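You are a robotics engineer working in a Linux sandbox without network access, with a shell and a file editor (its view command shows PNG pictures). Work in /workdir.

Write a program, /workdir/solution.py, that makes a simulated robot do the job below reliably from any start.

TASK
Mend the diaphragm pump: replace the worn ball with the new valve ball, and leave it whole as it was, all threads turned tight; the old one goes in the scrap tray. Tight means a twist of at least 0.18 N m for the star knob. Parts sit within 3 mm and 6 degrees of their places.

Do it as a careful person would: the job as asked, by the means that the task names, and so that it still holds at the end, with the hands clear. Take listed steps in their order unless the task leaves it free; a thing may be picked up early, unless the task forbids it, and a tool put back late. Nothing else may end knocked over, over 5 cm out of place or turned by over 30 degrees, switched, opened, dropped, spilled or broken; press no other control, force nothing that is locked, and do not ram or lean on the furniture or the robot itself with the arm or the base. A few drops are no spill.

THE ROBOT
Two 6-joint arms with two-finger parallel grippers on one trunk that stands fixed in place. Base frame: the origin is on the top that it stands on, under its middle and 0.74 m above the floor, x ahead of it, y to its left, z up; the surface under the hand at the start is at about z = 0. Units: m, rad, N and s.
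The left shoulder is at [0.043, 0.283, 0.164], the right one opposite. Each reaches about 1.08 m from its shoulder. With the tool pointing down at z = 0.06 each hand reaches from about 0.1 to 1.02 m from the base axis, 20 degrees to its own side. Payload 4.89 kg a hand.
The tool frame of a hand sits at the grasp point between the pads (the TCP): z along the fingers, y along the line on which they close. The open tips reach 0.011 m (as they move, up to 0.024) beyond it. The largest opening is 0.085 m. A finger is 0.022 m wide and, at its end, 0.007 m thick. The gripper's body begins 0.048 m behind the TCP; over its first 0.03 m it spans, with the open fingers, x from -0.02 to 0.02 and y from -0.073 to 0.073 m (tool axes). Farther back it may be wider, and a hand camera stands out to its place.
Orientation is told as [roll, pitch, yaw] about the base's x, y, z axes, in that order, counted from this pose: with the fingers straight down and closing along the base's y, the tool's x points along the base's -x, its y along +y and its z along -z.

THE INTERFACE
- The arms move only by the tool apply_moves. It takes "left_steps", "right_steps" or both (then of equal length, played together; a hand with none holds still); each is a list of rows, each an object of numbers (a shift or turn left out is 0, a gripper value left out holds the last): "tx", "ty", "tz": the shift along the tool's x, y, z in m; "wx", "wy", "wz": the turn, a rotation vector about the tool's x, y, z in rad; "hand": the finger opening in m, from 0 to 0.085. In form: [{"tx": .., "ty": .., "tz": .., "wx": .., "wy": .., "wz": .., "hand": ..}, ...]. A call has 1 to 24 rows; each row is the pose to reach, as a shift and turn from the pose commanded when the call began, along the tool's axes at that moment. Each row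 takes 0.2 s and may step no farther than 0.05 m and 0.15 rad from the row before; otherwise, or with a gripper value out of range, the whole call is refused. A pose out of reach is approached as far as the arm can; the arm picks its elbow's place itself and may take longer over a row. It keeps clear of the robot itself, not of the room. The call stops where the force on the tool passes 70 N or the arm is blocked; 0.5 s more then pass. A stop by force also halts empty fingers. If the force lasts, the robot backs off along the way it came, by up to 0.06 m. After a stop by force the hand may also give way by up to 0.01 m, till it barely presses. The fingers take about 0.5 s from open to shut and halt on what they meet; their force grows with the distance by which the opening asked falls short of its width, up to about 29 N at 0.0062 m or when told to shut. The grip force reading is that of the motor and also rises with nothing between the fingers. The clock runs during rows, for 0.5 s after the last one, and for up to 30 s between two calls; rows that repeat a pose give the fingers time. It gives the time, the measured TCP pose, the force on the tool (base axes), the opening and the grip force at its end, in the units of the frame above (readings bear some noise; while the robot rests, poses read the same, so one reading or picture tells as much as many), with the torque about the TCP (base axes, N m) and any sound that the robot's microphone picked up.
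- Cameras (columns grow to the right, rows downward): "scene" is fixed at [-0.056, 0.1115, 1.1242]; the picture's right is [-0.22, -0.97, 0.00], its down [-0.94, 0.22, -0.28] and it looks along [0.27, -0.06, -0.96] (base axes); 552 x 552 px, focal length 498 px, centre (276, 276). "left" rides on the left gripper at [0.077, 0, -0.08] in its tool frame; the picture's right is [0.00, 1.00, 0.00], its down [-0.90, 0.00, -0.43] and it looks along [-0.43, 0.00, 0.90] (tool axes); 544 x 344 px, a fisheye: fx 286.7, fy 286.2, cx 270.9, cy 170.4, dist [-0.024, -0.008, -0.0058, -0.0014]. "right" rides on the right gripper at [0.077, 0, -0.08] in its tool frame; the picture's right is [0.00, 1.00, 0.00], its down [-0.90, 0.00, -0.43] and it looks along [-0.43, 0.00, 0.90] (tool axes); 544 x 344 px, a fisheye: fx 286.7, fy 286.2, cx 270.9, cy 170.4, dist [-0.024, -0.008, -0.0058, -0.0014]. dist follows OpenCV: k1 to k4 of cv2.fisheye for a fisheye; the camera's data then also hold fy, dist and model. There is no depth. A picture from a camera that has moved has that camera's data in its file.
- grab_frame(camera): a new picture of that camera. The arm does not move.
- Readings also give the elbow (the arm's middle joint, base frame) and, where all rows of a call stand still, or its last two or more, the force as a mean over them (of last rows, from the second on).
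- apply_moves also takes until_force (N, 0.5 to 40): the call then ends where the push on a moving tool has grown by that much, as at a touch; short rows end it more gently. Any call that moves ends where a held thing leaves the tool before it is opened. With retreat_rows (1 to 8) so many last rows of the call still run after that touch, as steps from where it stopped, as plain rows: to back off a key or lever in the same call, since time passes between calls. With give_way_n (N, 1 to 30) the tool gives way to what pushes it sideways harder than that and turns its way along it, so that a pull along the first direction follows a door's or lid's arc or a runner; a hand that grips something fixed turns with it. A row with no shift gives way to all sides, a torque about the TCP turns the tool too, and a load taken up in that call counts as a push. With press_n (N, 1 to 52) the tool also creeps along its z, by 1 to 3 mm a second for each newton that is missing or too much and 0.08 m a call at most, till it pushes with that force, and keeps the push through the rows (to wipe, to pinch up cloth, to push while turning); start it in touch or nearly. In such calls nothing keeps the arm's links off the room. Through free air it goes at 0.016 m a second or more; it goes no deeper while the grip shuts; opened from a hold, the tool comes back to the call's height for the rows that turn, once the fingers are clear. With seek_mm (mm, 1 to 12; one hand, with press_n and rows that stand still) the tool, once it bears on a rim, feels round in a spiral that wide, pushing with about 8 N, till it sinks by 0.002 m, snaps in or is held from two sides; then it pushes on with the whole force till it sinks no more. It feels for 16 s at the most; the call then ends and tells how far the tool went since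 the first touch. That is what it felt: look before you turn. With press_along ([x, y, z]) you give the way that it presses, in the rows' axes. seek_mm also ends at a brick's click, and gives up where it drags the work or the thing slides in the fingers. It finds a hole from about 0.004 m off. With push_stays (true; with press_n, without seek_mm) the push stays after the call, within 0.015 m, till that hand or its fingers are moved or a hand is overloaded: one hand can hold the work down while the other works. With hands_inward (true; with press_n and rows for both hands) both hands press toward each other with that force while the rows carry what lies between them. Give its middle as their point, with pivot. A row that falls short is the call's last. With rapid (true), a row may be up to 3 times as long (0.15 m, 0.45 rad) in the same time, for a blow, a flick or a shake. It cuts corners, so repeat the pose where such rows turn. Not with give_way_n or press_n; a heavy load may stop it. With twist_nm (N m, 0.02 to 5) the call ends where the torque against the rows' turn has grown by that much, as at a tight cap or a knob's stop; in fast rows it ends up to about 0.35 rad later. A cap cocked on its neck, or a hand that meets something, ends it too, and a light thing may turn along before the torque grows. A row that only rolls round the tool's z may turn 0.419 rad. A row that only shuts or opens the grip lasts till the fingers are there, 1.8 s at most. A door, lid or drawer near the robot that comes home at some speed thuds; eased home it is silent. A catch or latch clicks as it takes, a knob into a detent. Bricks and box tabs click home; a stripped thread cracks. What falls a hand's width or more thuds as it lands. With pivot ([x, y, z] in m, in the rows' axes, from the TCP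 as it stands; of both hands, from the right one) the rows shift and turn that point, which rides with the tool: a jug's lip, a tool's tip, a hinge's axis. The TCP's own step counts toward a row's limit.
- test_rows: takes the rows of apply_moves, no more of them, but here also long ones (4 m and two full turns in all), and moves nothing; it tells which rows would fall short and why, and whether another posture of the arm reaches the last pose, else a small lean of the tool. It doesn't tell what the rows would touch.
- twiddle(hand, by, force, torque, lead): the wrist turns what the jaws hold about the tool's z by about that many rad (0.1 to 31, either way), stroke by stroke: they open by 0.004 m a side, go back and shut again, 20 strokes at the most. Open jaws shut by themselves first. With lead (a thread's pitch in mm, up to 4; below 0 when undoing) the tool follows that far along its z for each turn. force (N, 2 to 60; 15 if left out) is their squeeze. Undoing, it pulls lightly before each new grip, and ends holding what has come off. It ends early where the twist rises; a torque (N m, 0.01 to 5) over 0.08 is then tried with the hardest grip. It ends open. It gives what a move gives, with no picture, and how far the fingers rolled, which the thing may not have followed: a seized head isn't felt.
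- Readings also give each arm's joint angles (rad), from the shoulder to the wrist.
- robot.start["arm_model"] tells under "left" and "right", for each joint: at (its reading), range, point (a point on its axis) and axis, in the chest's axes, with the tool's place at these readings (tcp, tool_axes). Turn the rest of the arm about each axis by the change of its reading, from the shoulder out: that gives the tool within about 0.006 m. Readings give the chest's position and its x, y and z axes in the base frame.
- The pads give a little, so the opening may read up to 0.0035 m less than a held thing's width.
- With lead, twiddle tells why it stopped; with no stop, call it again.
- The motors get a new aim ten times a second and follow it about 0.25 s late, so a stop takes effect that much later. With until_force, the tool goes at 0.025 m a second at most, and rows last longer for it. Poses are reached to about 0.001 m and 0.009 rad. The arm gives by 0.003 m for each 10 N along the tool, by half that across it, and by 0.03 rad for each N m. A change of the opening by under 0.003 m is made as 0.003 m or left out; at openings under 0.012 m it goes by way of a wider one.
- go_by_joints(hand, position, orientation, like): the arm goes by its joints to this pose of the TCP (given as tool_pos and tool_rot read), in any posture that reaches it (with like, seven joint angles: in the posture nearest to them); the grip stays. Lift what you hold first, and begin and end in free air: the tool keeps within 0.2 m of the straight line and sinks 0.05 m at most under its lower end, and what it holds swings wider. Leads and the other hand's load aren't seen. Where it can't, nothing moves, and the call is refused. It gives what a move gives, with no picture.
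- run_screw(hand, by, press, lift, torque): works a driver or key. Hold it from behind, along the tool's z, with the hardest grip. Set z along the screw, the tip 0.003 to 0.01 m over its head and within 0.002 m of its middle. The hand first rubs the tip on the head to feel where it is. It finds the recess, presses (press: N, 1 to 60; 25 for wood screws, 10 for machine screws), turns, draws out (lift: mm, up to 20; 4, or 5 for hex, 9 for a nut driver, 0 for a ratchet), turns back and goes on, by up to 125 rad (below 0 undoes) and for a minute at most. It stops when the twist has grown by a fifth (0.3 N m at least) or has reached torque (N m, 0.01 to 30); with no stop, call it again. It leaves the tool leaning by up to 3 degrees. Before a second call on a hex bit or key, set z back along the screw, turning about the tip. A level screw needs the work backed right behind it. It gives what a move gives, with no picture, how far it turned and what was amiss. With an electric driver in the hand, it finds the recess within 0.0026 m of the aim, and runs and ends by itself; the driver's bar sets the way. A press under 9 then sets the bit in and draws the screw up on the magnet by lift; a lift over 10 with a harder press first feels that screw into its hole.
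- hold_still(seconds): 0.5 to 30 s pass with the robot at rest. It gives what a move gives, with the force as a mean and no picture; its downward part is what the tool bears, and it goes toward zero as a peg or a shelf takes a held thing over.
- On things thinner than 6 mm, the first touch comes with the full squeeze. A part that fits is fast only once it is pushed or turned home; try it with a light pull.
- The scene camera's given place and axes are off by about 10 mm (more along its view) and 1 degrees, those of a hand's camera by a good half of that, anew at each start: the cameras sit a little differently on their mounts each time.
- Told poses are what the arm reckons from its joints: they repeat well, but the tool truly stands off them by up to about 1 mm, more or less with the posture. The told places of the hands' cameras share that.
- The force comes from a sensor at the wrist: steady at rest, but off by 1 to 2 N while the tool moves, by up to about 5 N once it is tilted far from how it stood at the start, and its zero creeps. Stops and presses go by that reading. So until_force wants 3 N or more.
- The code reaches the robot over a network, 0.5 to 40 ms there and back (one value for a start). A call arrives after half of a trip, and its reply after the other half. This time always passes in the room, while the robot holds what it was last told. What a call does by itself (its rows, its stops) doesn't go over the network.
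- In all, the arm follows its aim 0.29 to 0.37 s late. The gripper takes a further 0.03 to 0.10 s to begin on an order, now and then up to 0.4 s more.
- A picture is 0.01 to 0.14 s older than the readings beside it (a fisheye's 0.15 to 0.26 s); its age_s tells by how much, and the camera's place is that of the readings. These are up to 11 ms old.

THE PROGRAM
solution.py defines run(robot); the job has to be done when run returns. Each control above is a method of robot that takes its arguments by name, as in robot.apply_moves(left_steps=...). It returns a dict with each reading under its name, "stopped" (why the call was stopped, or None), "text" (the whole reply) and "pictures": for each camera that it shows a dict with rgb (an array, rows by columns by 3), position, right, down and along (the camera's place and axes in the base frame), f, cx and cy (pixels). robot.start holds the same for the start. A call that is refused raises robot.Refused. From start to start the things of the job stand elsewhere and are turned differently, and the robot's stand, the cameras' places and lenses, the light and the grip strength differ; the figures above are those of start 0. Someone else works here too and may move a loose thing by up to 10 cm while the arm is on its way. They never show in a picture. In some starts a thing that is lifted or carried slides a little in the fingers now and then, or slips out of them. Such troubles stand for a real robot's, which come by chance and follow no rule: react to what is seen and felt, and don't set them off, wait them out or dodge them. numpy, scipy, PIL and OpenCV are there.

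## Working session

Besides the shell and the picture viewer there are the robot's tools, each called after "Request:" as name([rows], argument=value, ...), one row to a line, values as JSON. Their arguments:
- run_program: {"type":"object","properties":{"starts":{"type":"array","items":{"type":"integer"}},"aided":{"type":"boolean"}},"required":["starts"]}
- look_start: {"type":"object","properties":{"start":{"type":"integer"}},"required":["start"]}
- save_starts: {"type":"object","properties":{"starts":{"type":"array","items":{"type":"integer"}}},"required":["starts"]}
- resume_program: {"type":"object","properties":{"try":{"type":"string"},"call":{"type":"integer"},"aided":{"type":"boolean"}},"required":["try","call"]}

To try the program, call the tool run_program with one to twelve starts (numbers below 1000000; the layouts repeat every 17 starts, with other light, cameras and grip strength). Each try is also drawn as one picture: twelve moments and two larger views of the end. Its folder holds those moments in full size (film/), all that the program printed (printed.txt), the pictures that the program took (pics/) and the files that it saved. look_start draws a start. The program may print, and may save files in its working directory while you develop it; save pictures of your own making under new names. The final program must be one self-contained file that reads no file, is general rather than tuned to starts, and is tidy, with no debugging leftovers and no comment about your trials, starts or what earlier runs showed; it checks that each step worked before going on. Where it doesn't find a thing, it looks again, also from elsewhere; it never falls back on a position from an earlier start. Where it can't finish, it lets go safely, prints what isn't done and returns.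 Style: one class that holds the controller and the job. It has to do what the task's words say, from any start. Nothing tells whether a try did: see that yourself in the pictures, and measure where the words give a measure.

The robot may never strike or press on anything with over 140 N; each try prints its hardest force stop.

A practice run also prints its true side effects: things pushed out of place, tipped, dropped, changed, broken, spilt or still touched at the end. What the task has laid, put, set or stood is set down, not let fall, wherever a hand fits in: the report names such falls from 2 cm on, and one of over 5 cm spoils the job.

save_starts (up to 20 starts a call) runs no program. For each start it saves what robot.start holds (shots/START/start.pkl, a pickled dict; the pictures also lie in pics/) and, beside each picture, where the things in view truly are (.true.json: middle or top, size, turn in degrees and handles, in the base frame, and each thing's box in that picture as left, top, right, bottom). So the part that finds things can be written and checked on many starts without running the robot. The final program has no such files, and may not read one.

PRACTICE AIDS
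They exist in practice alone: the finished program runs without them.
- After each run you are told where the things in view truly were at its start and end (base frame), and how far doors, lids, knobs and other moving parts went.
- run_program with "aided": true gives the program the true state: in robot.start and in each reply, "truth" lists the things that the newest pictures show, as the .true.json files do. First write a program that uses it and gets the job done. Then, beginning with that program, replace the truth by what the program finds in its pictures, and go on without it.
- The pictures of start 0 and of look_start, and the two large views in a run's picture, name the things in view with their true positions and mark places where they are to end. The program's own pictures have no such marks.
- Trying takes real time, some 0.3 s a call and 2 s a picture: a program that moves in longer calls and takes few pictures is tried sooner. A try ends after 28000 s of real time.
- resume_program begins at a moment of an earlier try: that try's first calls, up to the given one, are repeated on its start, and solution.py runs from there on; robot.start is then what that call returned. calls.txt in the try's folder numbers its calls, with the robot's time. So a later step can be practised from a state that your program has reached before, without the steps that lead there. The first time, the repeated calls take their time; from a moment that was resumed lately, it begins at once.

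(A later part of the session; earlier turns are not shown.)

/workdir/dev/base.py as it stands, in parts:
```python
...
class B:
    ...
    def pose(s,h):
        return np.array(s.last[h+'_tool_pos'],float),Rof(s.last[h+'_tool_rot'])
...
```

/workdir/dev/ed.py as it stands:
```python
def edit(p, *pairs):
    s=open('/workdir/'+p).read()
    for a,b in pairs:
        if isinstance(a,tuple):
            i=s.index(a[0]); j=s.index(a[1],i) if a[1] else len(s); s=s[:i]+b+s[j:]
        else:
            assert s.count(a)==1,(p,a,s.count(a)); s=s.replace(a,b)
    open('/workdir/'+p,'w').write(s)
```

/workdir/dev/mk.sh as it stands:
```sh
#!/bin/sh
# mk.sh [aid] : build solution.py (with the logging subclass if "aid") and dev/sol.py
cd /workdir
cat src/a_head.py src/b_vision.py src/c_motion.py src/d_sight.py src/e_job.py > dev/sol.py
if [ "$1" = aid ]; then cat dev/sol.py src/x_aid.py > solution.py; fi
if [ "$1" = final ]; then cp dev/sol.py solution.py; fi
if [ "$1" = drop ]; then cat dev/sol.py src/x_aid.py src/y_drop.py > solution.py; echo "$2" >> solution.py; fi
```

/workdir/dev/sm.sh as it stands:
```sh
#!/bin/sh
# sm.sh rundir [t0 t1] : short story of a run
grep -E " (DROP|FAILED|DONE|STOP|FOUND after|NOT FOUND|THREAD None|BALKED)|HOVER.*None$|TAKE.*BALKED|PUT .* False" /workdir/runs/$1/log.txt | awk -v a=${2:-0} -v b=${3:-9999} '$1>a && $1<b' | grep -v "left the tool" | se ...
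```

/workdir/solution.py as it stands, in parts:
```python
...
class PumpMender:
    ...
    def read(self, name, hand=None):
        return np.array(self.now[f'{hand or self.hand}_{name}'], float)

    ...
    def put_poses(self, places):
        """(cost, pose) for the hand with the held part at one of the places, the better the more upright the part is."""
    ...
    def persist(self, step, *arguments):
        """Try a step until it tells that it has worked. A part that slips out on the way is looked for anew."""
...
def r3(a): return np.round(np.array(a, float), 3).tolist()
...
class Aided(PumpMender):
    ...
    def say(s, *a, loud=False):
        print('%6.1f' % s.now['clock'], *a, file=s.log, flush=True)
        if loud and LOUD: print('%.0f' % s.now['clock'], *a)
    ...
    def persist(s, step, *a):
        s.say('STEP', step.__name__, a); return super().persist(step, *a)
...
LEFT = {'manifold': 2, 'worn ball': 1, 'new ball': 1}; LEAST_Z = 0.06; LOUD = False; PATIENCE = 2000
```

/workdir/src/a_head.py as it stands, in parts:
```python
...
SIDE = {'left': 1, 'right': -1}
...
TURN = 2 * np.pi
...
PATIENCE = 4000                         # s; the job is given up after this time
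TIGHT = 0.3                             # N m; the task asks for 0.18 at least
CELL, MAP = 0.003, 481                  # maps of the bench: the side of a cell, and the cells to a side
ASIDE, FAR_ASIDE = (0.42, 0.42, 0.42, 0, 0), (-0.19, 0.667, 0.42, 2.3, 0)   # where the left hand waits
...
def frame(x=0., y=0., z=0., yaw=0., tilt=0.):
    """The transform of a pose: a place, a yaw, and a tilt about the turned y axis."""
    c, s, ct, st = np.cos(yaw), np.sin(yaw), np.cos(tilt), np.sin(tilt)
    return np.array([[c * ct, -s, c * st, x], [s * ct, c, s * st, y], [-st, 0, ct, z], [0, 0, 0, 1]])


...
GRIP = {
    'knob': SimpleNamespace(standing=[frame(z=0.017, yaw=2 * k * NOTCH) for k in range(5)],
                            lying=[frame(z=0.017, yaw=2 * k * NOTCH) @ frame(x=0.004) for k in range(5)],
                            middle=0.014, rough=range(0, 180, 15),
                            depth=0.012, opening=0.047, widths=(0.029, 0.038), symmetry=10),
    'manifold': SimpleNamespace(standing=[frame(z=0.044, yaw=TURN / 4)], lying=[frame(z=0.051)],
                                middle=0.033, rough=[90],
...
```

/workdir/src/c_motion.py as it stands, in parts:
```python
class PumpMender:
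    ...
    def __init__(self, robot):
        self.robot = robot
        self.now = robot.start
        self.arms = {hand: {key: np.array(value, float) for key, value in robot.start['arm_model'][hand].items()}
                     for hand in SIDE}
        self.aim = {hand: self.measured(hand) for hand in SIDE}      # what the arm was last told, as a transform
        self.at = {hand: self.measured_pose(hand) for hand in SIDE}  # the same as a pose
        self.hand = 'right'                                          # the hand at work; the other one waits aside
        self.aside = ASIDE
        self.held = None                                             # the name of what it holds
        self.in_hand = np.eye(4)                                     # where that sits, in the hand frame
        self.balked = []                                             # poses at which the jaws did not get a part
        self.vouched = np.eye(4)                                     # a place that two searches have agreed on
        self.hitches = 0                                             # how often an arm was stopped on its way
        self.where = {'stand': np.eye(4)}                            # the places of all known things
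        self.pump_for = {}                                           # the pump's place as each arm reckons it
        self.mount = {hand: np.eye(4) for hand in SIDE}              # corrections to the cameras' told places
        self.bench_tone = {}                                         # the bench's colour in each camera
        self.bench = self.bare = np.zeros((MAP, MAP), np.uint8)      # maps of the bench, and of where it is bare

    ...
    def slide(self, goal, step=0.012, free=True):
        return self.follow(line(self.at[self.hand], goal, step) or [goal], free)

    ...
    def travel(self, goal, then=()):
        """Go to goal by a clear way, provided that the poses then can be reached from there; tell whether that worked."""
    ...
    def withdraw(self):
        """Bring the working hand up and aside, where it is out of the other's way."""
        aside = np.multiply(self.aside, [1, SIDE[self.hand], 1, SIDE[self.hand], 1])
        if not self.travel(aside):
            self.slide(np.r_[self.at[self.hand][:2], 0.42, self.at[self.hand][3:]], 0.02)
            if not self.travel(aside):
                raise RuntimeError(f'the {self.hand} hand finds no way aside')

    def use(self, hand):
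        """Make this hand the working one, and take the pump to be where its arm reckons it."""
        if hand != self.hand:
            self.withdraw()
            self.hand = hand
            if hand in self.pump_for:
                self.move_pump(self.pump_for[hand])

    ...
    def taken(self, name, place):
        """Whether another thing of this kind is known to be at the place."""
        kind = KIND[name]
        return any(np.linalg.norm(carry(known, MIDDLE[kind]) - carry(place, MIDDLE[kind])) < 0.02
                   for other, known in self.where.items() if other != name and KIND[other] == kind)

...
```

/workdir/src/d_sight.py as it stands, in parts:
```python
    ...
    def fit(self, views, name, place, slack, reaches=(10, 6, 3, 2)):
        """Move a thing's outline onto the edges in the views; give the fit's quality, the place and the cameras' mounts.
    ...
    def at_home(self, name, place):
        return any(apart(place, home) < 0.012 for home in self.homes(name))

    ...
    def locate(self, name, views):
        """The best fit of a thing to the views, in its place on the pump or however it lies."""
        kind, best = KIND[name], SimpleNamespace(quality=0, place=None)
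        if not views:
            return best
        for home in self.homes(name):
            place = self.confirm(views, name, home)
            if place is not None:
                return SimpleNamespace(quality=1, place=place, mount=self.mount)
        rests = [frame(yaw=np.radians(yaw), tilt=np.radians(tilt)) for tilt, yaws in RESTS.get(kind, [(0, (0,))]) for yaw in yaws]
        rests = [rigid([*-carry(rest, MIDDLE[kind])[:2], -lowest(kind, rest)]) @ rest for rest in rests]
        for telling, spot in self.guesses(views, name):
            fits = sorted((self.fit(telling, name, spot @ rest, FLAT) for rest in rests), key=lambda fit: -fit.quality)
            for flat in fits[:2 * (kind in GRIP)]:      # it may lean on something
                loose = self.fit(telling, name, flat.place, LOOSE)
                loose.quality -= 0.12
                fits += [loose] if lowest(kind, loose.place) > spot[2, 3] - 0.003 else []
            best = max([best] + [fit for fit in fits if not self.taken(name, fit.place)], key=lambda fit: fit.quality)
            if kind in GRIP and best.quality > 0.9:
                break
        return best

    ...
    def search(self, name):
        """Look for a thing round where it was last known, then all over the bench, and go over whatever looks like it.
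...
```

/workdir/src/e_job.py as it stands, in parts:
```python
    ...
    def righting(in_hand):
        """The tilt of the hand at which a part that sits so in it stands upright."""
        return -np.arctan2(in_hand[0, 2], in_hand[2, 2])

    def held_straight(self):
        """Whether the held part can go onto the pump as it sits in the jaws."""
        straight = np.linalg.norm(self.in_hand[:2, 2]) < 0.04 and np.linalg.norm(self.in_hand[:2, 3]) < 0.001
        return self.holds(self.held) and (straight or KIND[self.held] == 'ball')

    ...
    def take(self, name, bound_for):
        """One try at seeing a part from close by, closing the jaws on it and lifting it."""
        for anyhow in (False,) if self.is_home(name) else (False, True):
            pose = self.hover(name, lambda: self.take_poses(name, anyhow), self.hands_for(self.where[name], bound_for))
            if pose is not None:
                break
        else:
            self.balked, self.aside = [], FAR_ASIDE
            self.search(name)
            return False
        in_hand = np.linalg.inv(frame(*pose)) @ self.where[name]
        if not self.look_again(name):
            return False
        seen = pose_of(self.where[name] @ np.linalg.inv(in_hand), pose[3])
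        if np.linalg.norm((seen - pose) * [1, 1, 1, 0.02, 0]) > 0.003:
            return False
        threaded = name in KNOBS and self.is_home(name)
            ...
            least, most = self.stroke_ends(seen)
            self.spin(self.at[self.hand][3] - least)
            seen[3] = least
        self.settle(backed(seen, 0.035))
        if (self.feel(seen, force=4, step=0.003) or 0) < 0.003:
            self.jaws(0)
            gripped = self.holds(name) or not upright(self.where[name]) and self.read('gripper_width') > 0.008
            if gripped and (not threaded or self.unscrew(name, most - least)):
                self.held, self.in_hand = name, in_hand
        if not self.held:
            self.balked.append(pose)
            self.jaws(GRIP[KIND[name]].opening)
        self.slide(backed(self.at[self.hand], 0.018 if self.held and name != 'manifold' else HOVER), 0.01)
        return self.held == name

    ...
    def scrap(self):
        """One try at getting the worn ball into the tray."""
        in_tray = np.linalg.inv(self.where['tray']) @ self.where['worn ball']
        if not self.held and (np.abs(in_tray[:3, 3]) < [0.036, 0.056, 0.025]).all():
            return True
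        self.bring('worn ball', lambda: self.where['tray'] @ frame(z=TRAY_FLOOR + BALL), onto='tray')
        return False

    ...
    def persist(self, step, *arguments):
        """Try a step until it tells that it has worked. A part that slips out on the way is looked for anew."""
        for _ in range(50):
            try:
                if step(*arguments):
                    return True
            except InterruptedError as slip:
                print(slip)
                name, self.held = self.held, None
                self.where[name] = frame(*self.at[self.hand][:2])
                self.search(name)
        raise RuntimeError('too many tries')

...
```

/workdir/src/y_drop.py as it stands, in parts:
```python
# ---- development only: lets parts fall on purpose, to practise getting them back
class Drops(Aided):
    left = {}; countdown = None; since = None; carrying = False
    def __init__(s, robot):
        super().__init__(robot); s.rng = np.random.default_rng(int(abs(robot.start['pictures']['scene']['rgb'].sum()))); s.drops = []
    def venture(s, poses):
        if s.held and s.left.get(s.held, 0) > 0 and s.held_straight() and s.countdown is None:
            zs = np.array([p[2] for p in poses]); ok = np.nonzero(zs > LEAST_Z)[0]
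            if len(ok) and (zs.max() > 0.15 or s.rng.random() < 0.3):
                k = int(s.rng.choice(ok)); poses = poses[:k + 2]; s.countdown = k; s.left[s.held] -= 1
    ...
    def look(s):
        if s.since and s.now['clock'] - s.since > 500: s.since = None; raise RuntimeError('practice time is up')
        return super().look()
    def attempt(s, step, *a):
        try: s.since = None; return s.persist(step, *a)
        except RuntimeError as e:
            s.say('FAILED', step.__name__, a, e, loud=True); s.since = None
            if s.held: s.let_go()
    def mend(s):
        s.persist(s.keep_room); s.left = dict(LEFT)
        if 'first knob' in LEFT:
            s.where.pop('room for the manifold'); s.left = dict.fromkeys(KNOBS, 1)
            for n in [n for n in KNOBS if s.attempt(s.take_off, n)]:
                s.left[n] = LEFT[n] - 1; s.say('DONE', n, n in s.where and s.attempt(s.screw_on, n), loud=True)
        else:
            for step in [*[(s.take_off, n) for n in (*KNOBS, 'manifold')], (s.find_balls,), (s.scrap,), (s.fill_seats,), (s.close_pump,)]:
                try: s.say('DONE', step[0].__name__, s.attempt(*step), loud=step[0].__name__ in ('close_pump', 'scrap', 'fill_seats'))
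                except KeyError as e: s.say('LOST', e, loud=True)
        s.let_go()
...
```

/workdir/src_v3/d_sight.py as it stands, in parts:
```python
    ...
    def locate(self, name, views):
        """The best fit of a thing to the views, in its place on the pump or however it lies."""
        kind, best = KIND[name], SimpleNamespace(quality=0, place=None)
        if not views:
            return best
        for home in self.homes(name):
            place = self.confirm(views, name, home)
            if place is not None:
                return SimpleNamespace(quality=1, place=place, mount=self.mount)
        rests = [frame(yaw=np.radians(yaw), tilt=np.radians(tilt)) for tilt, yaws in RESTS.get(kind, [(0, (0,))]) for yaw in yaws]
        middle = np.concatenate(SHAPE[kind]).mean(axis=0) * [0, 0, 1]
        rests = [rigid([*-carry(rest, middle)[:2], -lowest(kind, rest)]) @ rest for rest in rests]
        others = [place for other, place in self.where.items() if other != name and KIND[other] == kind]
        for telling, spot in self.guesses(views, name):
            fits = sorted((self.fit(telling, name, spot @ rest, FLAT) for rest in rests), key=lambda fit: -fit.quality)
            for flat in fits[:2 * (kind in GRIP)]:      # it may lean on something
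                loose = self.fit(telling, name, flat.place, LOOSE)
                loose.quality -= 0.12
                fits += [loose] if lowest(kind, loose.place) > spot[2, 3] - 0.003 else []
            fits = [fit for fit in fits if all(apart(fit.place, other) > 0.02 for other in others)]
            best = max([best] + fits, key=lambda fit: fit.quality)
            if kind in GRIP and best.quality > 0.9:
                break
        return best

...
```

```bash
cd /workdir && awk '$1>700 && $1<727' runs/022_start79/log.txt | grep -v LOOK | cut -c1-200 | tail -12; echo; awk '$1>896 && $1<1012' runs/022_start79/log.txt | grep -E "HOVER|TAKE|PUT|AGAIN|until_force|FOUND|NOT IN" | cut -c1-210 | awk '!/NOT IN/ || (n++%12==0)' | head -30
```

```text
 726.1 NOT IN REACH [-0.19, 0.667, 0.42, 2.3, 0.0] : row 9 (row 9: joint 6 at its end (1 is at the shoulder); short by 0.1 m and 3.403 rad; another posture of the arm reaches 
 726.1 NOT IN REACH [-0.19, 0.667, 0.42, 2.3, 0.0] : row 9 (row 9: joint 6 at its end (1 is at the shoulder); short by 0.096 m and 3.403 rad; another posture of the arm reache
 726.1 NOT IN REACH [-0.19, 0.667, 0.42, 2.3, 0.0] : row 9 (row 9: joint 6 at its end (1 is at the shoulder); short by 0.108 m and 3.368 rad; another posture of the arm reache
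 726.1 NOT IN REACH [-0.19, 0.667, 0.42, 2.3, 0.0] : row 9 (row 9: joint 6 at its end (1 is at the shoulder); short by 0.091 m and 3.421 rad; another posture of the arm reache
 726.1 NOT IN REACH [-0.19, 0.667, 0.42, 2.3, 0.0] : row 8 (row 8: joint 6 at its end (1 is at the shoulder); short by 0.096 m and 3.456 rad; another posture of the arm reache
 726.1 NOT IN REACH [-0.19, 0.667, 0.42, 2.3, 0.0] : row 9 (row 9: joint 6 at its end (1 is at the shoulder); short by 0.101 m and 3.421 rad; another posture of the arm reache
 726.1 NOT IN REACH [-0.19, 0.667, 0.42, 2.3, 0.0] : row 8 (row 8: joint 6 at its end (1 is at the shoulder); short by 0.084 m and 3.456 rad; another posture of the arm reache
 726.1 NOT IN REACH [-0.19, 0.667, 0.42, 2.3, 0.0] : row 9 (row 9: joint 6 at its end (1 is at the shoulder); short by 0.106 m and 3.386 rad; another posture of the arm reache
 726.1 FAILED scrap () the left hand finds no way aside
 726.1 DONE scrap None
 726.1 STEP fill_seats ()
 726.1 CPU 5.6 ['travel', 'venture', 'venture', 'follow', 'send', 'send']

 896.3 FOUND after 6 manifold [0.277, -0.052, 0.021] err [-4.8, 0.8, 0.2] yaw -0.4 tilt 90/90 [(0.72, 0.0), (0.62, 0.1)]
 918.7 FOUND new ball [0.135, 0.0, 0.133] err [0.1, 0.3, 0.0] yaw 0.0 tilt 0/1 []
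 918.7 FOUND sound ball [0.135, -0.1, 0.133] err [-0.1, 0.3, 0.0] yaw 0.0 tilt 0/0 []
 924.0 HOVER manifold right held None [0.336, -0.057, 0.03, 3.047, -0.785]
 925.0 AGAIN manifold [0.277, -0.052, 0.021] err [-4.8, 0.8, 0.2] yaw -0.4 tilt 90/90 [(0.35, 0.0)]
 929.5     apply_moves 12 {'until_force': 4} right [0.3361, -0.0572, 0.0299, 3.0456, -0.787] w 0.0561 F [0.0, 2.2, -1.8] T [-0.16, 0.18, 0.29]  
 933.2 TAKE manifold True 
 942.0 HOVER manifold right held manifold [0.287, -0.054, 0.059, -0.001, 0.785]
 948.2     apply_moves 21 {'until_force': 3} right [0.2833, -0.0541, 0.0551, -0.0016, 0.785] w 0.0345 F [0.2, 1.8, -4.8] T [-0.13, 0.11, 0.23]  
 967.6 FOUND after 3 manifold [0.236, -0.054, 0.021] err [-0.9, -0.1, 0.2] yaw 0.2 tilt 90/90 [(0.7, -0.0), (0.34, 0.1)]
 967.6 PUT manifold True None
 989.1 FOUND new ball [0.135, 0.0, 0.133] err [0.1, 0.3, 0.0] yaw 0.0 tilt 0/1 []
 989.1 FOUND sound ball [0.135, -0.1, 0.133] err [-0.1, 0.3, 0.0] yaw 0.0 tilt 0/0 []
 993.5 HOVER manifold right held None [0.296, -0.054, 0.029, 0.003, 0.873]
1010.9 FOUND after 3 manifold [0.236, -0.054, 0.021] err [-0.8, -0.1, 0.2] yaw 0.1 tilt 90/90 [(0.7, 0.0), (0.18, 1.0)]
1010.9 TAKE manifold False 
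```

```bash
cd /workdir/dev && cat > /tmp/e.py <<'EOF'
from ed import edit
edit('src/a_head.py',
 ("TIGHT = 0.3 ", "SAG = 0.28                              # the share of its lean that the manifold, lifted lying, loses by its weight\nTIGHT = 0.3 "))
edit('src/c_motion.py',
 ("        self.aside = ASIDE\n", "        self.cramped = False                                         # whether it has to wait far aside\n"),
 ("        self.balked = []  ", "        self.fallen = None                                           # a part that has slipped out and is yet to be taken up\n        self.balked = []  "),
 (("        aside = np.multiply(self.aside", "    def use("), '''        near, far = np.multiply([ASIDE, FAR_ASIDE], [1, SIDE[self.hand], 1, SIDE[self.hand], 1])
        if not (self.cramped and self.travel(far) or self.travel(near)):
            self.slide(np.r_[self.at[self.hand][:2], near[2], self.at[self.hand][3:]], 0.02)
            if not self.travel(near):
                raise RuntimeError(f'the {self.hand} hand finds no way aside')

'''))
edit('src/d_sight.py',
 ("            best = max([best] + [fit for fit in fits if not self.taken(name, fit.place)], key=lambda fit: fit.quality)\n",
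  "            fits = [fit for fit in fits if not (self.taken(name, fit.place) or kind == 'ball' and self.at_home(name, fit.place))]\n"
  "            best = max([best] + fits, key=lambda fit: fit.quality)\n"))
edit('src/e_job.py',
 ("            self.balked, self.aside = [], FAR_ASIDE\n", "            self.balked, self.fallen, self.cramped = [], None, True\n"),
 ("                self.held, self.in_hand = name, in_hand\n", "                self.held, self.in_hand, self.fallen = name, self.sagged(name, in_hand, pose[4]), None\n"),
 ("    def held_straight(self):", '''    def sagged(self, name, in_hand, tilt):
        """How a part comes to sit in a hand of this tilt once it is lifted."""
        if name != 'manifold' or abs(in_hand[1, 1]) < 0.9:
            return in_hand
        depth = GRIP['manifold'].depth
        return frame(z=-depth, tilt=SAG * (self.righting(in_hand) - tilt)) @ frame(z=depth) @ in_hand

    def held_straight(self):'''),
 ("        if not self.held and (np.abs(in_tray[:3, 3])", "        if not (self.held or self.fallen) and (np.abs(in_tray[:3, 3])"),
 ("""                name, self.held = self.held, None
                self.where[name] = frame(*self.at[self.hand][:2])
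                self.search(name)
""", """                self.fallen, self.held = self.held, None
                self.where[self.fallen] = frame(*self.at[self.hand][:2])
                self.search(self.fallen)
"""))
EOF
PYTHONPATH=. python3 /tmp/e.py && ./mk.sh; grep -n "fallen" ../src/*.py | cut -c1-170; python3 r1.py 022_87:600:second 2>&1 | cut -c1-250; cat q1.py | head -30
```

```text
../src/c_motion.py:15:        self.fallen = None                                           # a part that has slipped out and is yet to be taken up
../src/e_job.py:92:            self.balked, self.fallen, self.cramped = [], None, True
../src/e_job.py:112:                self.held, self.in_hand, self.fallen = name, self.sagged(name, in_hand, pose[4]), None
../src/e_job.py:285:        if not (self.held or self.fallen) and (np.abs(in_tray[:3, 3]) < [0.036, 0.056, 0.025]).all():
../src/e_job.py:330:                self.fallen, self.held = self.held, None
../src/e_job.py:331:                self.where[self.fallen] = frame(*self.at[self.hand][:2])
../src/e_job.py:332:                self.search(self.fallen)
022_87:600:second [ 0.165 -0.064  0.032] tilt 180
 options 210 clear 5 nearly 16 ['-46/45', '134/-35']
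  left posture 5 fits 5 ['134/-40r0.64', '134/-35r0.63', '-46/45r0.66', '-46/50r0.67', '-46/55r0.68']
  right posture 5 fits 5 ['134/-40r0.32', '134/-35r0.33', '-46/45r0.32', '-46/50r0.32', '-46/55r0.32']
"""replays every look_round of a search through locate()"""
from off import *
import os
def prepare(run):
    m,_=replay(run,0); V=[]
    n=next(i for i,p in enumerate(m.S) if i>5 and not p['tag'].startswith(('keep_room/survey','survey/survey','survey/look_round','keep_room')) ) if 0 else 12
    for i in range(n): m,v=replay(run,i,m); V.append(v)
    m.mount=dict(m.S[n]['mount']) if m.S[n]['where'] else m.mount; m.map_bench(V); m.place_wall(); return m,V
def groups(m):
    g=[]
    for i,p in enumerate(m.S):
        ok=i>=12 and 'look_round' in p['tag'] and 'find_balls/look_round' not in p['tag']
        if g and (not ok or len(g)==3 or p['cam']!=m.S[g[-1]]['cam']): yield g; g=[]
        if ok: g.append(i)
    if g: yield g
def centre(kind,place):
    pts=carry(place,np.concatenate(SHAPE[kind])); return (pts.min(0)+pts.max(0))/2
def case(m,run,g):
    V=[replay(run,i,m)[1] for i in g]; name=V[0].p['tag'].split(' ',1)[1]; kind=KIND[name]; m.where.pop(name,None)
    ts={tuple(t['centre']):t for v in V for t in v.p['truth'] if 'centre' in t and t['name'] in TRUE[kind] and (t['name']=='worn ball')==(name=='worn ball')}
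    ts=[t for t in ts.values() if all(np.linalg.norm(centre(kind,p)-t['centre'])>0.02 for n,p in m.where.items() if KIND[n]==kind and 'room' not in n) and t['centre'][2]>-0.1]
    return V,name,kind,ts
if __name__=='__main__':
  for run in sys.argv[2:]:
    m,_=prepare(run); out=open(f'../v/q1_{run}.txt','w'); last=None; rep=0
    for g in groups(m):
        if len(g)<2: continue
        V,name,kind,ts=case(m,run,g)
        if sys.argv[1] not in ('all',kind): continue
        mid=np.mean([v.eye[:2,3] for v in V],axis=0)
```

```bash
cd /workdir/dev && cat > /tmp/e.py <<'EOF'
from ed import edit
edit('src/a_head.py', ("lying=[frame(z=0.051)],", "lying=[frame(x=0.004, z=0.051)],"))
edit('src/y_drop.py',
 ("    def attempt(s, step, *a):", '''    def put_poses(s, places):
        if MISS and places and places[0][2, 3] > 0.1 and s.held not in s.missed:
            a = s.rng.uniform(0, TURN); r = s.rng.uniform(*MISS); s.missed[s.held] = s.miss = np.array([r * np.cos(a), r * np.sin(a), 0, s.rng.normal(0, 0.012) * (s.held == 'manifold'), 0])
            s.say('DONE miss', s.held, r3(s.miss))
        for c, p in super().put_poses(places): yield c, p + s.miss * (places[0][2, 3] > 0.1)
    def take(s, *a):
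        s.miss = np.zeros(5); return super().take(*a)
    def attempt(s, step, *a):'''),
 ("s.drops = []", "s.drops = []; s.missed = {}; s.miss = np.zeros(5)"),
 ("        s.persist(s.keep_room); s.left = dict(LEFT)\n", "        if WHOLE: s.left = dict(LEFT); return super().mend()\n        s.persist(s.keep_room); s.left = dict(LEFT)\n"),
 ("        if s.since and", "        if not WHOLE and s.since and"),
 ("class Drops(Aided):", "MISS = None; WHOLE = False\nclass Drops(Aided):"))
EOF
PYTHONPATH=. python3 /tmp/e.py && ./mk.sh drop "LEFT = {'manifold': 1}; LEAST_Z = 0.06; LOUD = False; PATIENCE = 1700; WHOLE = True; MISS = (0.002, 0.0045)"; python3 -c "import ast;ast.parse(open('../solution.py').read())"
```

```text
(no output)
```

Request:
run_program(starts=[79,91,92,93,94,95,96,97,98,99,100,101], aided=true)

```text
start 79: the program ran to its end; ended at 927 s after 636 calls; force stops 0; side effects: none; picture: runs/023_start79/film.png
truly, at the start (base frame, m): valve ball middle [0.228, 0.175, 0.013], turned 155.0 degrees; outlet manifold middle [0.135, -0.05, 0.149], turned 90.0 degrees; star knob middle [0.135, -0.147, 0.167], turned 90.0 degrees; star knob middle [0.135, 0.049, 0.167], turned 90.0 degrees; scrap tray top [0.04, 0.21, 0.004], turned 90.0 degrees
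truly, at the end (base frame, m): outlet manifold middle [0.135, -0.05, 0.149], turned 91.0 degrees; star knob middle [0.134, -0.148, 0.167], turned -140.0 degrees; star knob middle [0.135, 0.047, 0.167], turned -86.0 degrees; worn ball middle [0.038, 0.212, 0.017], turned 30.0 degrees; scrap tray top [0.04, 0.21, 0.004], turned 90.0 degrees
the manifold slipped out
The pump is mended.
END 927 cpu 47

start 91: the program ran to its end; ended at 1007 s after 685 calls; force stops 0; side effects: none; picture: runs/023_start91/film.png
truly, at the start (base frame, m): valve ball middle [0.047, -0.181, 0.013], turned 46.0 degrees; outlet manifold middle [0.165, 0.05, 0.149], turned -90.0 degrees; star knob middle [0.165, 0.147, 0.167], turned -90.0 degrees; star knob middle [0.165, -0.049, 0.167], turned -90.0 degrees; scrap tray top [0.26, -0.21, 0.004], turned -90.0 degrees; leaflet middle [0.522, 0.187, 0.133], turned -90.0 degrees; valve seats carton middle [0.63, -0.48, 0.025], turned -93.0 degrees; scrap tray middle [0.26, -0.21, 0.014], turned -90.0 degrees
truly, at the end (base frame, m): outlet manifold middle [0.165, 0.05, 0.149], turned -90.0 degrees; star knob middle [0.165, 0.149, 0.167], turned 76.0 degrees; star knob middle [0.164, -0.048, 0.167], turned -178.0 degrees; worn ball middle [0.259, -0.212, 0.017], turned -90.0 degrees; scrap tray top [0.26, -0.21, 0.004], turned -90.0 degrees; leaflet middle [0.522, 0.187, 0.133], turned -90.0 degrees
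the manifold slipped out
The pump is mended.
END 1007 cpu 53

start 92: the program ran to its end; ended at 1036 s after 729 calls; force stops 0; side effects: none; picture: runs/023_start92/film.png
truly, at the start (base frame, m): valve ball middle [0.254, -0.1, 0.013], turned 118.0 degrees; outlet manifold middle [0.165, 0.05, 0.149], turned -90.0 degrees; star knob middle [0.165, 0.147, 0.167], turned -90.0 degrees; star knob middle [0.165, -0.049, 0.167], turned -90.0 degrees; scrap tray top [0.26, -0.21, 0.004], turned -90.0 degrees; leaflet middle [0.522, -0.026, 0.133], turned -76.0 degrees
truly, at the end (base frame, m): outlet manifold middle [0.165, 0.049, 0.149], turned -90.0 degrees; star knob middle [0.164, 0.148, 0.167], turned 150.0 degrees; star knob middle [0.164, -0.048, 0.167], turned -179.0 degrees; worn ball middle [0.259, -0.211, 0.017], turned -91.0 degrees; scrap tray top [0.26, -0.21, 0.004], turned -90.0 degrees
the second knob slipped out
the manifold slipped out
The pump is mended.
END 1036 cpu 115

start 93: the program ran to its end; ended at 1759 s after 1348 calls; force stops 0; side effects: dp ball1 on the floor; picture: runs/023_start93/film.png
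truly, at the start (base frame, m): valve ball middle [0.253, 0.045, 0.013], turned 154.0 degrees; outlet manifold middle [0.135, -0.05, 0.149], turned 90.0 degrees; star knob middle [0.135, -0.147, 0.167], turned 90.0 degrees; star knob middle [0.135, 0.049, 0.167], turned 90.0 degrees; scrap tray top [0.04, 0.21, 0.004], turned 90.0 degrees
truly, at the end (base frame, m): valve ball middle [0.135, -0.1, 0.133], turned 90.0 degrees; outlet manifold middle [0.236, -0.072, 0.027], turned 89.0 degrees; star knob middle [-0.009, -0.145, 0.011], turned -110.0 degrees; star knob middle [0.072, 0.108, 0.011], turned 71.0 degrees; worn ball middle [0.041, 0.213, 0.017], turned 30.0 degrees; scrap tray top [0.04, 0.21, 0.004], turned 90.0 degrees; diaphragms carton middle [-0.33, -0.58, 0.025], turned 95.0 degrees
the manifold slipped out
Gave up: it takes too long. Not done: put the new ball in its seat; put the manifold back; screw the first knob tight; screw the second knob tight
END 1759 cpu 328

start 94: the program ran to its end; ended at 1745 s after 834 calls; force stops 0; side effects: none; picture: runs/023_start94/film.png
truly, at the start (base frame, m): valve ball middle [0.337, 0.041, 0.013], turned -111.0 degrees; outlet manifold middle [0.165, 0.05, 0.149], turned -90.0 degrees; star knob middle [0.165, 0.147, 0.167], turned -90.0 degrees; star knob middle [0.165, -0.049, 0.167], turned -90.0 degrees; scrap tray top [0.26, -0.21, 0.004], turned -90.0 degrees; leaflet middle [0.49, 0.089, 0.133], turned -90.0 degrees
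truly, at the end (base frame, m): valve ball middle [0.165, 0.1, 0.133], turned -90.0 degrees; valve ball middle [0.346, 0.099, 0.013], turned -129.0 degrees; outlet manifold middle [0.33, 0.132, 0.021], turned -102.0 degrees; star knob middle [0.379, 0.178, 0.011], turned -125.0 degrees; star knob middle [0.269, -0.053, 0.011], turned 36.0 degrees; worn ball middle [0.26, -0.213, 0.017], turned -90.0 degrees; scrap tray top [0.26, -0.21, 0.004], turned -90.0 degrees
the manifold slipped out
Gave up: it takes too long. Not done: put the new ball in its seat; put the manifold back; screw the first knob tight; screw the second knob tight
END 1745 cpu 429

start 95: the program ran to its end; ended at 1707 s after 1178 calls; force stops 0; side effects: none; picture: runs/023_start95/film.png
truly, at the start (base frame, m): valve ball middle [0.263, -0.064, 0.013], turned 123.0 degrees; outlet manifold middle [0.165, 0.05, 0.149], turned -90.0 degrees; star knob middle [0.165, 0.147, 0.167], turned -90.0 degrees; star knob middle [0.165, -0.049, 0.167], turned -90.0 degrees; scrap tray top [0.26, -0.21, 0.004], turned -90.0 degrees; leaflet middle [0.463, 0.108, 0.133], turned -107.0 degrees
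truly, at the end (base frame, m): valve ball middle [0.165, 0.1, 0.133], turned -90.0 degrees; valve ball middle [0.656, 0.069, 0.013], turned 158.0 degrees; outlet manifold middle [0.34, 0.038, 0.021], turned -113.0 degrees; star knob middle [0.297, 0.268, 0.011], turned -25.0 degrees; star knob middle [0.357, -0.234, 0.011], turned 38.0 degrees; worn ball middle [0.259, -0.212, 0.017], turned -90.0 degrees; scrap tray top [0.26, -0.21, 0.004], turned -90.0 degrees
the manifold slipped out
Gave up: it takes too long. Not done: put the new ball in its seat; put the manifold back; screw the first knob tight; screw the second knob tight
END 1707 cpu 229

start 96: the program ran to its end; ended at 806 s after 594 calls; force stops 0; side effects: none; picture: runs/023_start96/film.png
truly, at the start (base frame, m): valve ball middle [0.228, 0.175, 0.013], turned 155.0 degrees; outlet manifold middle [0.135, -0.05, 0.149], turned 90.0 degrees; star knob middle [0.135, -0.147, 0.167], turned 90.0 degrees; star knob middle [0.135, 0.049, 0.167], turned 90.0 degrees; scrap tray top [0.04, 0.21, 0.004], turned 90.0 degrees
truly, at the end (base frame, m): outlet manifold middle [0.135, -0.05, 0.149], turned 90.0 degrees; star knob middle [0.134, -0.148, 0.167], turned 139.0 degrees; star knob middle [0.135, 0.047, 0.167], turned -105.0 degrees; worn ball middle [0.041, 0.213, 0.017], turned 30.0 degrees; scrap tray top [0.04, 0.21, 0.004], turned 90.0 degrees
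the manifold slipped out
The pump is mended.
END 806 cpu 46

start 97: the program ran to its end; ended at 1712 s after 1022 calls; force stops 0; side effects: dp ball1 on the floor; picture: runs/023_start97/film.png
truly, at the start (base frame, m): valve ball middle [0.251, 0.079, 0.013], turned 27.0 degrees; outlet manifold middle [0.165, 0.05, 0.149], turned -90.0 degrees; star knob middle [0.165, 0.147, 0.167], turned -90.0 degrees; star knob middle [0.165, -0.049, 0.167], turned -90.0 degrees; scrap tray top [0.26, -0.21, 0.004], turned -90.0 degrees; leaflet middle [0.424, 0.146, 0.133], turned -78.0 degrees
truly, at the end (base frame, m): valve ball middle [0.165, 0.1, 0.133], turned -90.0 degrees; outlet manifold middle [0.283, 0.003, 0.021], turned -95.0 degrees; star knob middle [0.252, 0.219, 0.011], turned 142.0 degrees; star knob middle [0.232, -0.108, 0.011], turned -32.0 degrees; worn ball middle [0.259, -0.212, 0.017], turned -120.0 degrees; scrap tray top [0.26, -0.21, 0.004], turned -90.0 degrees
the manifold slipped out
Gave up: it takes too long. Not done: put the new ball in its seat; put the manifold back; screw the first knob tight; screw the second knob tight
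END 1712 cpu 284

start 98: the program ran to its end; ended at 970 s after 666 calls; force stops 0; side effects: none; picture: runs/023_start98/film.png
truly, at the start (base frame, m): valve ball middle [0.068, -0.143, 0.013], turned -35.0 degrees; outlet manifold middle [0.165, 0.05, 0.149], turned -90.0 degrees; star knob middle [0.165, 0.147, 0.167], turned -90.0 degrees; star knob middle [0.165, -0.049, 0.167], turned -90.0 degrees; scrap tray top [0.26, -0.21, 0.004], turned -90.0 degrees; leaflet middle [0.461, 0.079, 0.133], turned -89.0 degrees
truly, at the end (base frame, m): outlet manifold middle [0.165, 0.05, 0.149], turned -90.0 degrees; star knob middle [0.165, 0.149, 0.167], turned 58.0 degrees; star knob middle [0.164, -0.048, 0.167], turned 162.0 degrees; worn ball middle [0.26, -0.211, 0.017], turned -91.0 degrees; scrap tray top [0.26, -0.21, 0.004], turned -90.0 degrees
the manifold slipped out
The pump is mended.
END 970 cpu 53

start 99: the program ran to its end; ended at 1719 s after 998 calls; force stops 0; side effects: none; picture: runs/023_start99/film.png
truly, at the start (base frame, m): valve ball middle [0.288, -0.052, 0.013], turned -60.0 degrees; outlet manifold middle [0.135, -0.05, 0.149], turned 90.0 degrees; star knob middle [0.135, -0.147, 0.167], turned 90.0 degrees; star knob middle [0.135, 0.049, 0.167], turned 90.0 degrees; scrap tray top [0.04, 0.21, 0.004], turned 90.0 degrees
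truly, at the end (base frame, m): valve ball middle [0.135, -0.1, 0.133], turned 90.0 degrees; valve ball middle [0.135, 0.0, 0.133], turned -122.0 degrees; outlet manifold middle [0.187, 0.087, 0.023], turned 128.0 degrees; star knob middle [-0.01, -0.145, 0.011], turned -108.0 degrees; star knob middle [0.072, 0.109, 0.011], turned 72.0 degrees; worn ball middle [0.041, 0.212, 0.017], turned -149.0 degrees; scrap tray top [0.04, 0.21, 0.004], turned 90.0 degrees; diaphragms carton middle [-0.33, -0.58, 0.025], turned 95.0 degrees
the manifold slipped out
Gave up: it takes too long. Not done: put the manifold back; screw the first knob tight; screw the second knob tight
END 1719 cpu 275

start 100: the program ran to its end; ended at 1002 s after 683 calls; force stops 0; side effects: none; picture: runs/023_start100/film.png
truly, at the start (base frame, m): valve ball middle [0.257, -0.148, 0.013], turned -97.0 degrees; outlet manifold middle [0.135, -0.05, 0.149], turned 90.0 degrees; star knob middle [0.135, -0.147, 0.167], turned 90.0 degrees; star knob middle [0.135, 0.049, 0.167], turned 90.0 degrees; scrap tray top [0.04, 0.21, 0.004], turned 90.0 degrees
truly, at the end (base frame, m): outlet manifold middle [0.135, -0.05, 0.149], turned 90.0 degrees; star knob middle [0.134, -0.148, 0.167], turned 156.0 degrees; star knob middle [0.134, 0.048, 0.167], turned 139.0 degrees; worn ball middle [0.039, 0.213, 0.017], turned 134.0 degrees; scrap tray top [0.04, 0.21, 0.004], turned 90.0 degrees
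the manifold slipped out
The pump is mended.
END 1002 cpu 66

start 101: the program ran to its end; ended at 794 s after 588 calls; force stops 0; side effects: none; picture: runs/023_start101/film.png
truly, at the start (base frame, m): valve ball middle [0.279, 0.015, 0.013], turned -169.0 degrees; outlet manifold middle [0.165, 0.05, 0.149], turned -90.0 degrees; star knob middle [0.165, 0.147, 0.167], turned -90.0 degrees; star knob middle [0.165, -0.049, 0.167], turned -90.0 degrees; scrap tray top [0.26, -0.21, 0.004], turned -90.0 degrees; leaflet middle [0.454, -0.016, 0.133], turned -99.0 degrees; scrap tray middle [0.26, -0.21, 0.014], turned -90.0 degrees
truly, at the end (base frame, m): outlet manifold middle [0.165, 0.051, 0.149], turned -90.0 degrees; star knob middle [0.166, 0.148, 0.167], turned -31.0 degrees; star knob middle [0.166, -0.048, 0.167], turned -13.0 degrees; worn ball middle [0.259, -0.208, 0.017], turned -90.0 degrees; scrap tray top [0.26, -0.21, 0.004], turned -90.0 degrees
the manifold slipped out
The pump is mended.
END 794 cpu 44
```

```bash
cd /workdir; for s in 79 91 92 93 94 95 96 97 98 99 100 101; do echo "== $s"; W=110 dev/sm.sh 023_start$s | grep -v "NOT FOUND" | head -13; done
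```

```text
== 79
 382.3 DROP manifold from [.252,-.054,.06] to ([.241,-.059,.027],0,'way .012')
 399.0 F 3 manifold [.241,-.058,.0] err [.2,.6,.0] tilt 0/0 
 477.3 DONE miss new ball [-.0,-.004,.0,.0,.0]
 533.7 DONE miss manifold [-.001,-.002,.0,.008,.0]
 590.7 DONE miss first [-.003,.003,.0,-.0,.0]
 807.0 DONE miss second [.003,-.001,.0,-.0,.0]
== 91
 366.5 DROP manifold from [.29,.049,.061] to ([.275,.038,.027],0,'way .018')
 381.1 F 3 manifold [.275,.04,.0] err [.3,1.6,.0] tilt 0/0 
 452.3 DONE miss new ball [-.003,.0,.0,.0,.0]
 508.9 DONE miss manifold [-.002,-.003,.0,-.023,.0]
 554.1 DONE miss first [.0,.004,.0,-.0,.0]
 664.2 THREAD None
 693.8 F 3 first [.252,.217,.0] err [.1,1.8,.0] tilt 0/0 
 842.9 DONE miss second [.002,-.001,.0,.0,.0]
== 92
 355.7 F 6 second [.303,.028,.022] err [.1,-.6,.0] tilt 180/180 
 380.9 DROP manifold from [.278,.11,.06] to ([.324,.099,.021],90,'way .047')
 398.3 F 3 manifold [.297,.108,.021] err [-10.4,4.3,.2] tilt 90/90 
 471.0 DONE miss new ball [-.001,-.004,.0,.0,.0]
 557.4 F 3 manifold [.342,.318,.0] err [-.1,.7,.0] tilt 0/0 
 594.5 DONE miss manifold [.001,.002,.0,-.009,.0]
 641.0 DONE miss first [-.002,.002,.0,.0,.0]
 781.2 F 3 second [.357,.01,.022] err [1.5,.1,.0] tilt 180/180 
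 854.6 F 3 second [.323,-.016,.015] err [-.4,.1,-1.2] tilt 90/90 
 919.2 F 3 second [.324,-.017,.0] err [1.6,1.5,.0] tilt 0/0 
 934.0 DONE miss second [-.002,-.001,.0,-.0,.0]
== 93
 367.9 DROP manifold from [.198,-.085,.183] to ([.236,-.072,.027],0,'way .040')
 383.9 F 3 manifold [.236,-.072,.0] err [.1,.3,.0] tilt 0/0 
 601.7 F 21 new ball [.072,.103,.013] err [-63.3,203.2,-120.4] tilt 0/0 
 617.7 TAKE new ball False BALKED
 630.4 TAKE new ball False BALKED
 642.6 TAKE new ball False BALKED
 652.4 HOVER new ball right held None None
 652.4 HOVER new ball right held None None
 885.9 F 27 new ball [.08,.096,.013] err [-54.9,196.4,-120.4] tilt 0/0 
 910.4 HOVER new ball right held None None
1288.3 F 33 new ball [.076,.104,.013] err [-58.5,203.9,-120.4] tilt 0/0 
1476.9 F 24 new ball [.07,.107,.013] err [-65.1,206.6,-120.4] tilt 0/0 
1657.8 F 24 new ball [.079,.099,.013] err [-56.0,198.9,-120.4] tilt 0/0 
== 94
 366.8 DROP manifold from [.241,.134,.099] to ([.33,.132,.021],90,'way .089')
 382.7 F 3 manifold [.305,.139,.021] err [-8.0,3.4,.2] tilt 90/90 
 473.9 F 3 new ball [.347,.101,.013] err [1.2,1.7,-.4] tilt 0/52 
 483.9 HOVER new ball right held None None
 483.9 HOVER new ball right held None None
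 516.5 F 3 new ball [.347,.1,.013] err [1.0,1.2,-.4] tilt 0/52 
 531.8 HOVER new ball right held None None
 531.8 HOVER new ball right held None None
 564.3 F 3 new ball [.347,.1,.013] err [.7,1.5,-.4] tilt 0/52 
 579.5 HOVER new ball right held None None
 579.5 HOVER new ball right held None None
 613.8 F 3 new ball [.347,.1,.013] err [1.4,1.2,-.4] tilt 0/52 
 629.3 HOVER new ball right held None None
== 95
 367.8 DROP manifold from [.205,.064,.182] to ([.34,.038,.021],90,'way .138')
 442.9 F 12 manifold [.315,.049,.021] err [-9.2,4.2,.2] tilt 90/90 
 735.4 F 30 new ball [.297,.269,.018] err [132.0,169.2,-115.4] tilt 0/0 
 751.1 TAKE new ball False BALKED
 831.4 F 15 new ball [.301,.276,.013] err [135.5,176.0,-120.4] tilt 0/0 
 883.8 F 9 new ball [.301,.276,.013] err [135.6,176.4,-120.4] tilt 0/0 
 906.7 TAKE new ball False BALKED
 918.0 TAKE new ball False BALKED
1036.9 F 21 new ball [.294,.263,.013] err [128.5,163.3,-120.4] tilt 0/0 
1107.3 F 12 new ball [.3,.275,.013] err [134.7,174.9,-120.4] tilt 0/0 
1250.5 F 24 new ball [.294,.264,.013] err [129.0,164.1,-120.4] tilt 0/0 
1323.3 F 12 new ball [.3,.275,.013] err [134.7,175.0,-120.4] tilt 0/0 
1392.4 F 12 new ball [.3,.275,.013] err [134.8,174.6,-120.4] tilt 0/0 
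== 96
 361.6 DROP manifold from [.225,-.05,.074] to ([.243,-.054,.027],0,'way .019')
 377.7 F 3 manifold [.243,-.054,.0] err [.0,.0,.0] tilt 0/0 
 450.9 DONE miss new ball [-.001,-.004,.0,.0,.0]
 503.8 DONE miss manifold [-.003,.001,.0,-.009,.0]
 560.0 DONE miss first [-.002,-.002,.0,.0,.0]
 701.4 DONE miss second [.002,-.002,.0,-.0,.0]
== 97
 124.3 F 6 new ball [.251,.079,.013] err [-.3,.3,-.4] tilt 0/0 
 404.4 DROP manifold from [.258,-.012,.154] to ([.283,.003,.021],90,'way .029')
 419.7 F 3 manifold [.256,.005,.021] err [-4.5,.4,.2] tilt 90/90 
 479.4 HOVER new ball right held None None
 479.4 HOVER new ball right held None None
 596.2 F 15 new ball [.256,.219,.013] err [91.3,119.0,-120.4] tilt 0/0 
 718.2 F 18 new ball [.256,.22,.013] err [90.6,120.1,-120.4] tilt 0/0 
 734.5 TAKE new ball False BALKED
 871.2 F 24 new ball [.255,.22,.013] err [90.0,120.3,-120.4] tilt 0/0 
 888.4 TAKE new ball False BALKED
1018.9 F 12 new ball [.256,.22,.013] err [90.8,119.6,-120.4] tilt 0/0 
1039.7 TAKE new ball False BALKED
1104.8 F 12 new ball [.255,.22,.013] err [90.1,119.8,-120.4] tilt 0/0 
== 98
 133.0 F 6 new ball [.068,-.142,.013] err [.5,.9,-.4] tilt 0/0 
 415.1 DROP manifold from [.277,.048,.141] to ([.282,.044,.027],0,'way .006')
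 429.3 F 3 manifold [.284,.044,.0] err [2.0,.4,.0] tilt 0/0 
 500.0 DONE miss new ball [-.002,.0,.0,-.0,.0]
 552.4 DONE miss manifold [.0,-.004,.0,.0,.0]
 592.6 DONE miss first [.002,.001,.0,.0,.0]
 778.9 DONE miss second [-.003,.003,.0,.0,.0]
== 99
 394.6 DROP manifold from [.231,.096,.06] to ([.187,.087,.023],85,'way .045')
 411.2 F 3 manifold [.209,.104,.021] err [8.6,6.2,-1.8] tilt 90/85 
 485.9 DONE miss new ball [-.004,.001,.0,-.0,.0]
 524.7 HOVER manifold right held None None
 524.7 HOVER manifold right held None None
 547.5 F 3 manifold [.209,.104,.021] err [9.0,6.2,-1.8] tilt 90/85 
 583.5 HOVER manifold right held None None
 583.5 HOVER manifold right held None None
 605.5 F 3 manifold [.209,.104,.021] err [8.9,6.1,-1.8] tilt 90/85 
 642.4 HOVER manifold right held None None
 642.4 HOVER manifold right held None None
 664.2 F 3 manifold [.209,.104,.021] err [8.8,6.2,-1.8] tilt 90/85 
 700.2 HOVER manifold right held None None
== 100
 377.4 DROP manifold from [.258,.04,.06] to ([.244,.029,.027],0,'way .018')
 399.9 F 3 manifold [.244,.028,.0] err [-.1,-.7,.0] tilt 0/0 
 474.8 DONE miss new ball [.001,.002,.0,-.0,.0]
 520.8 DONE miss manifold [.001,-.002,.0,.024,.0]
 573.1 TAKE first False BALKED
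 611.1 F 6 first [-.017,.09,.0] err [-.3,-.9,.0] tilt 0/0 
 662.3 F 3 first [-.073,.107,.0] err [.0,-.3,.0] tilt 0/0 
 687.7 DONE miss first [-.003,-.001,.0,.0,.0]
 855.5 DONE miss second [-.004,-.001,.0,.0,.0]
== 101
 371.4 DROP manifold from [.27,.183,.06] to ([.284,.165,.027],0,'way .023')
 387.2 F 3 manifold [.283,.165,.0] err [-.9,-.4,.0] tilt 0/0 
 469.1 DONE miss new ball [.004,-.001,.0,-.0,.0]
 514.2 DONE miss manifold [-.001,-.003,.0,-.003,.0]
 560.4 DONE miss first [.001,.003,.0,.0,.0]
 691.1 DONE miss second [.003,-.003,.0,.0,.0]
```

```bash
cd /workdir && for r in 016 017 021 022 023; do for d in runs/${r}_start*; do [ -f $d/log.txt ] || continue; python3 - "$d" <<'EOF'
import sys,re
d=sys.argv[1]; L=open(d+'/log.txt').read().split('\n')
own=[l.split(' DROP ')[1].split(' from')[0] for l in L if ' DROP ' in l]
al=[l[4:].split(' slipped')[0] for l in open(d+'/printed.txt') if 'slipped out' in l]
for o in own:
    if o in al: al.remove(o)
print(d[5:].replace('_start',':'),al,end='; ') if al else print('.',end='')
EOF
done; echo; done
```

```text
..
017:1 ['second knob']; 017:11 ['first knob']; ..017:15 ['second knob']; ....017:7 ['manifold', 'manifold']; .017:9 ['first knob', 'second knob']; 
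........021:75 ['first knob']; ...
...022:82 ['second knob']; ....022:87 ['second knob']; ...
....023:92 ['second knob']; .......
```

```bash
cd /workdir && dev/mk.sh drop "LEFT = {'first knob': 2, 'second knob': 2}; LEAST_Z = 0.1; LOUD = False; PATIENCE = 2600"
```

```text
(no output)
```

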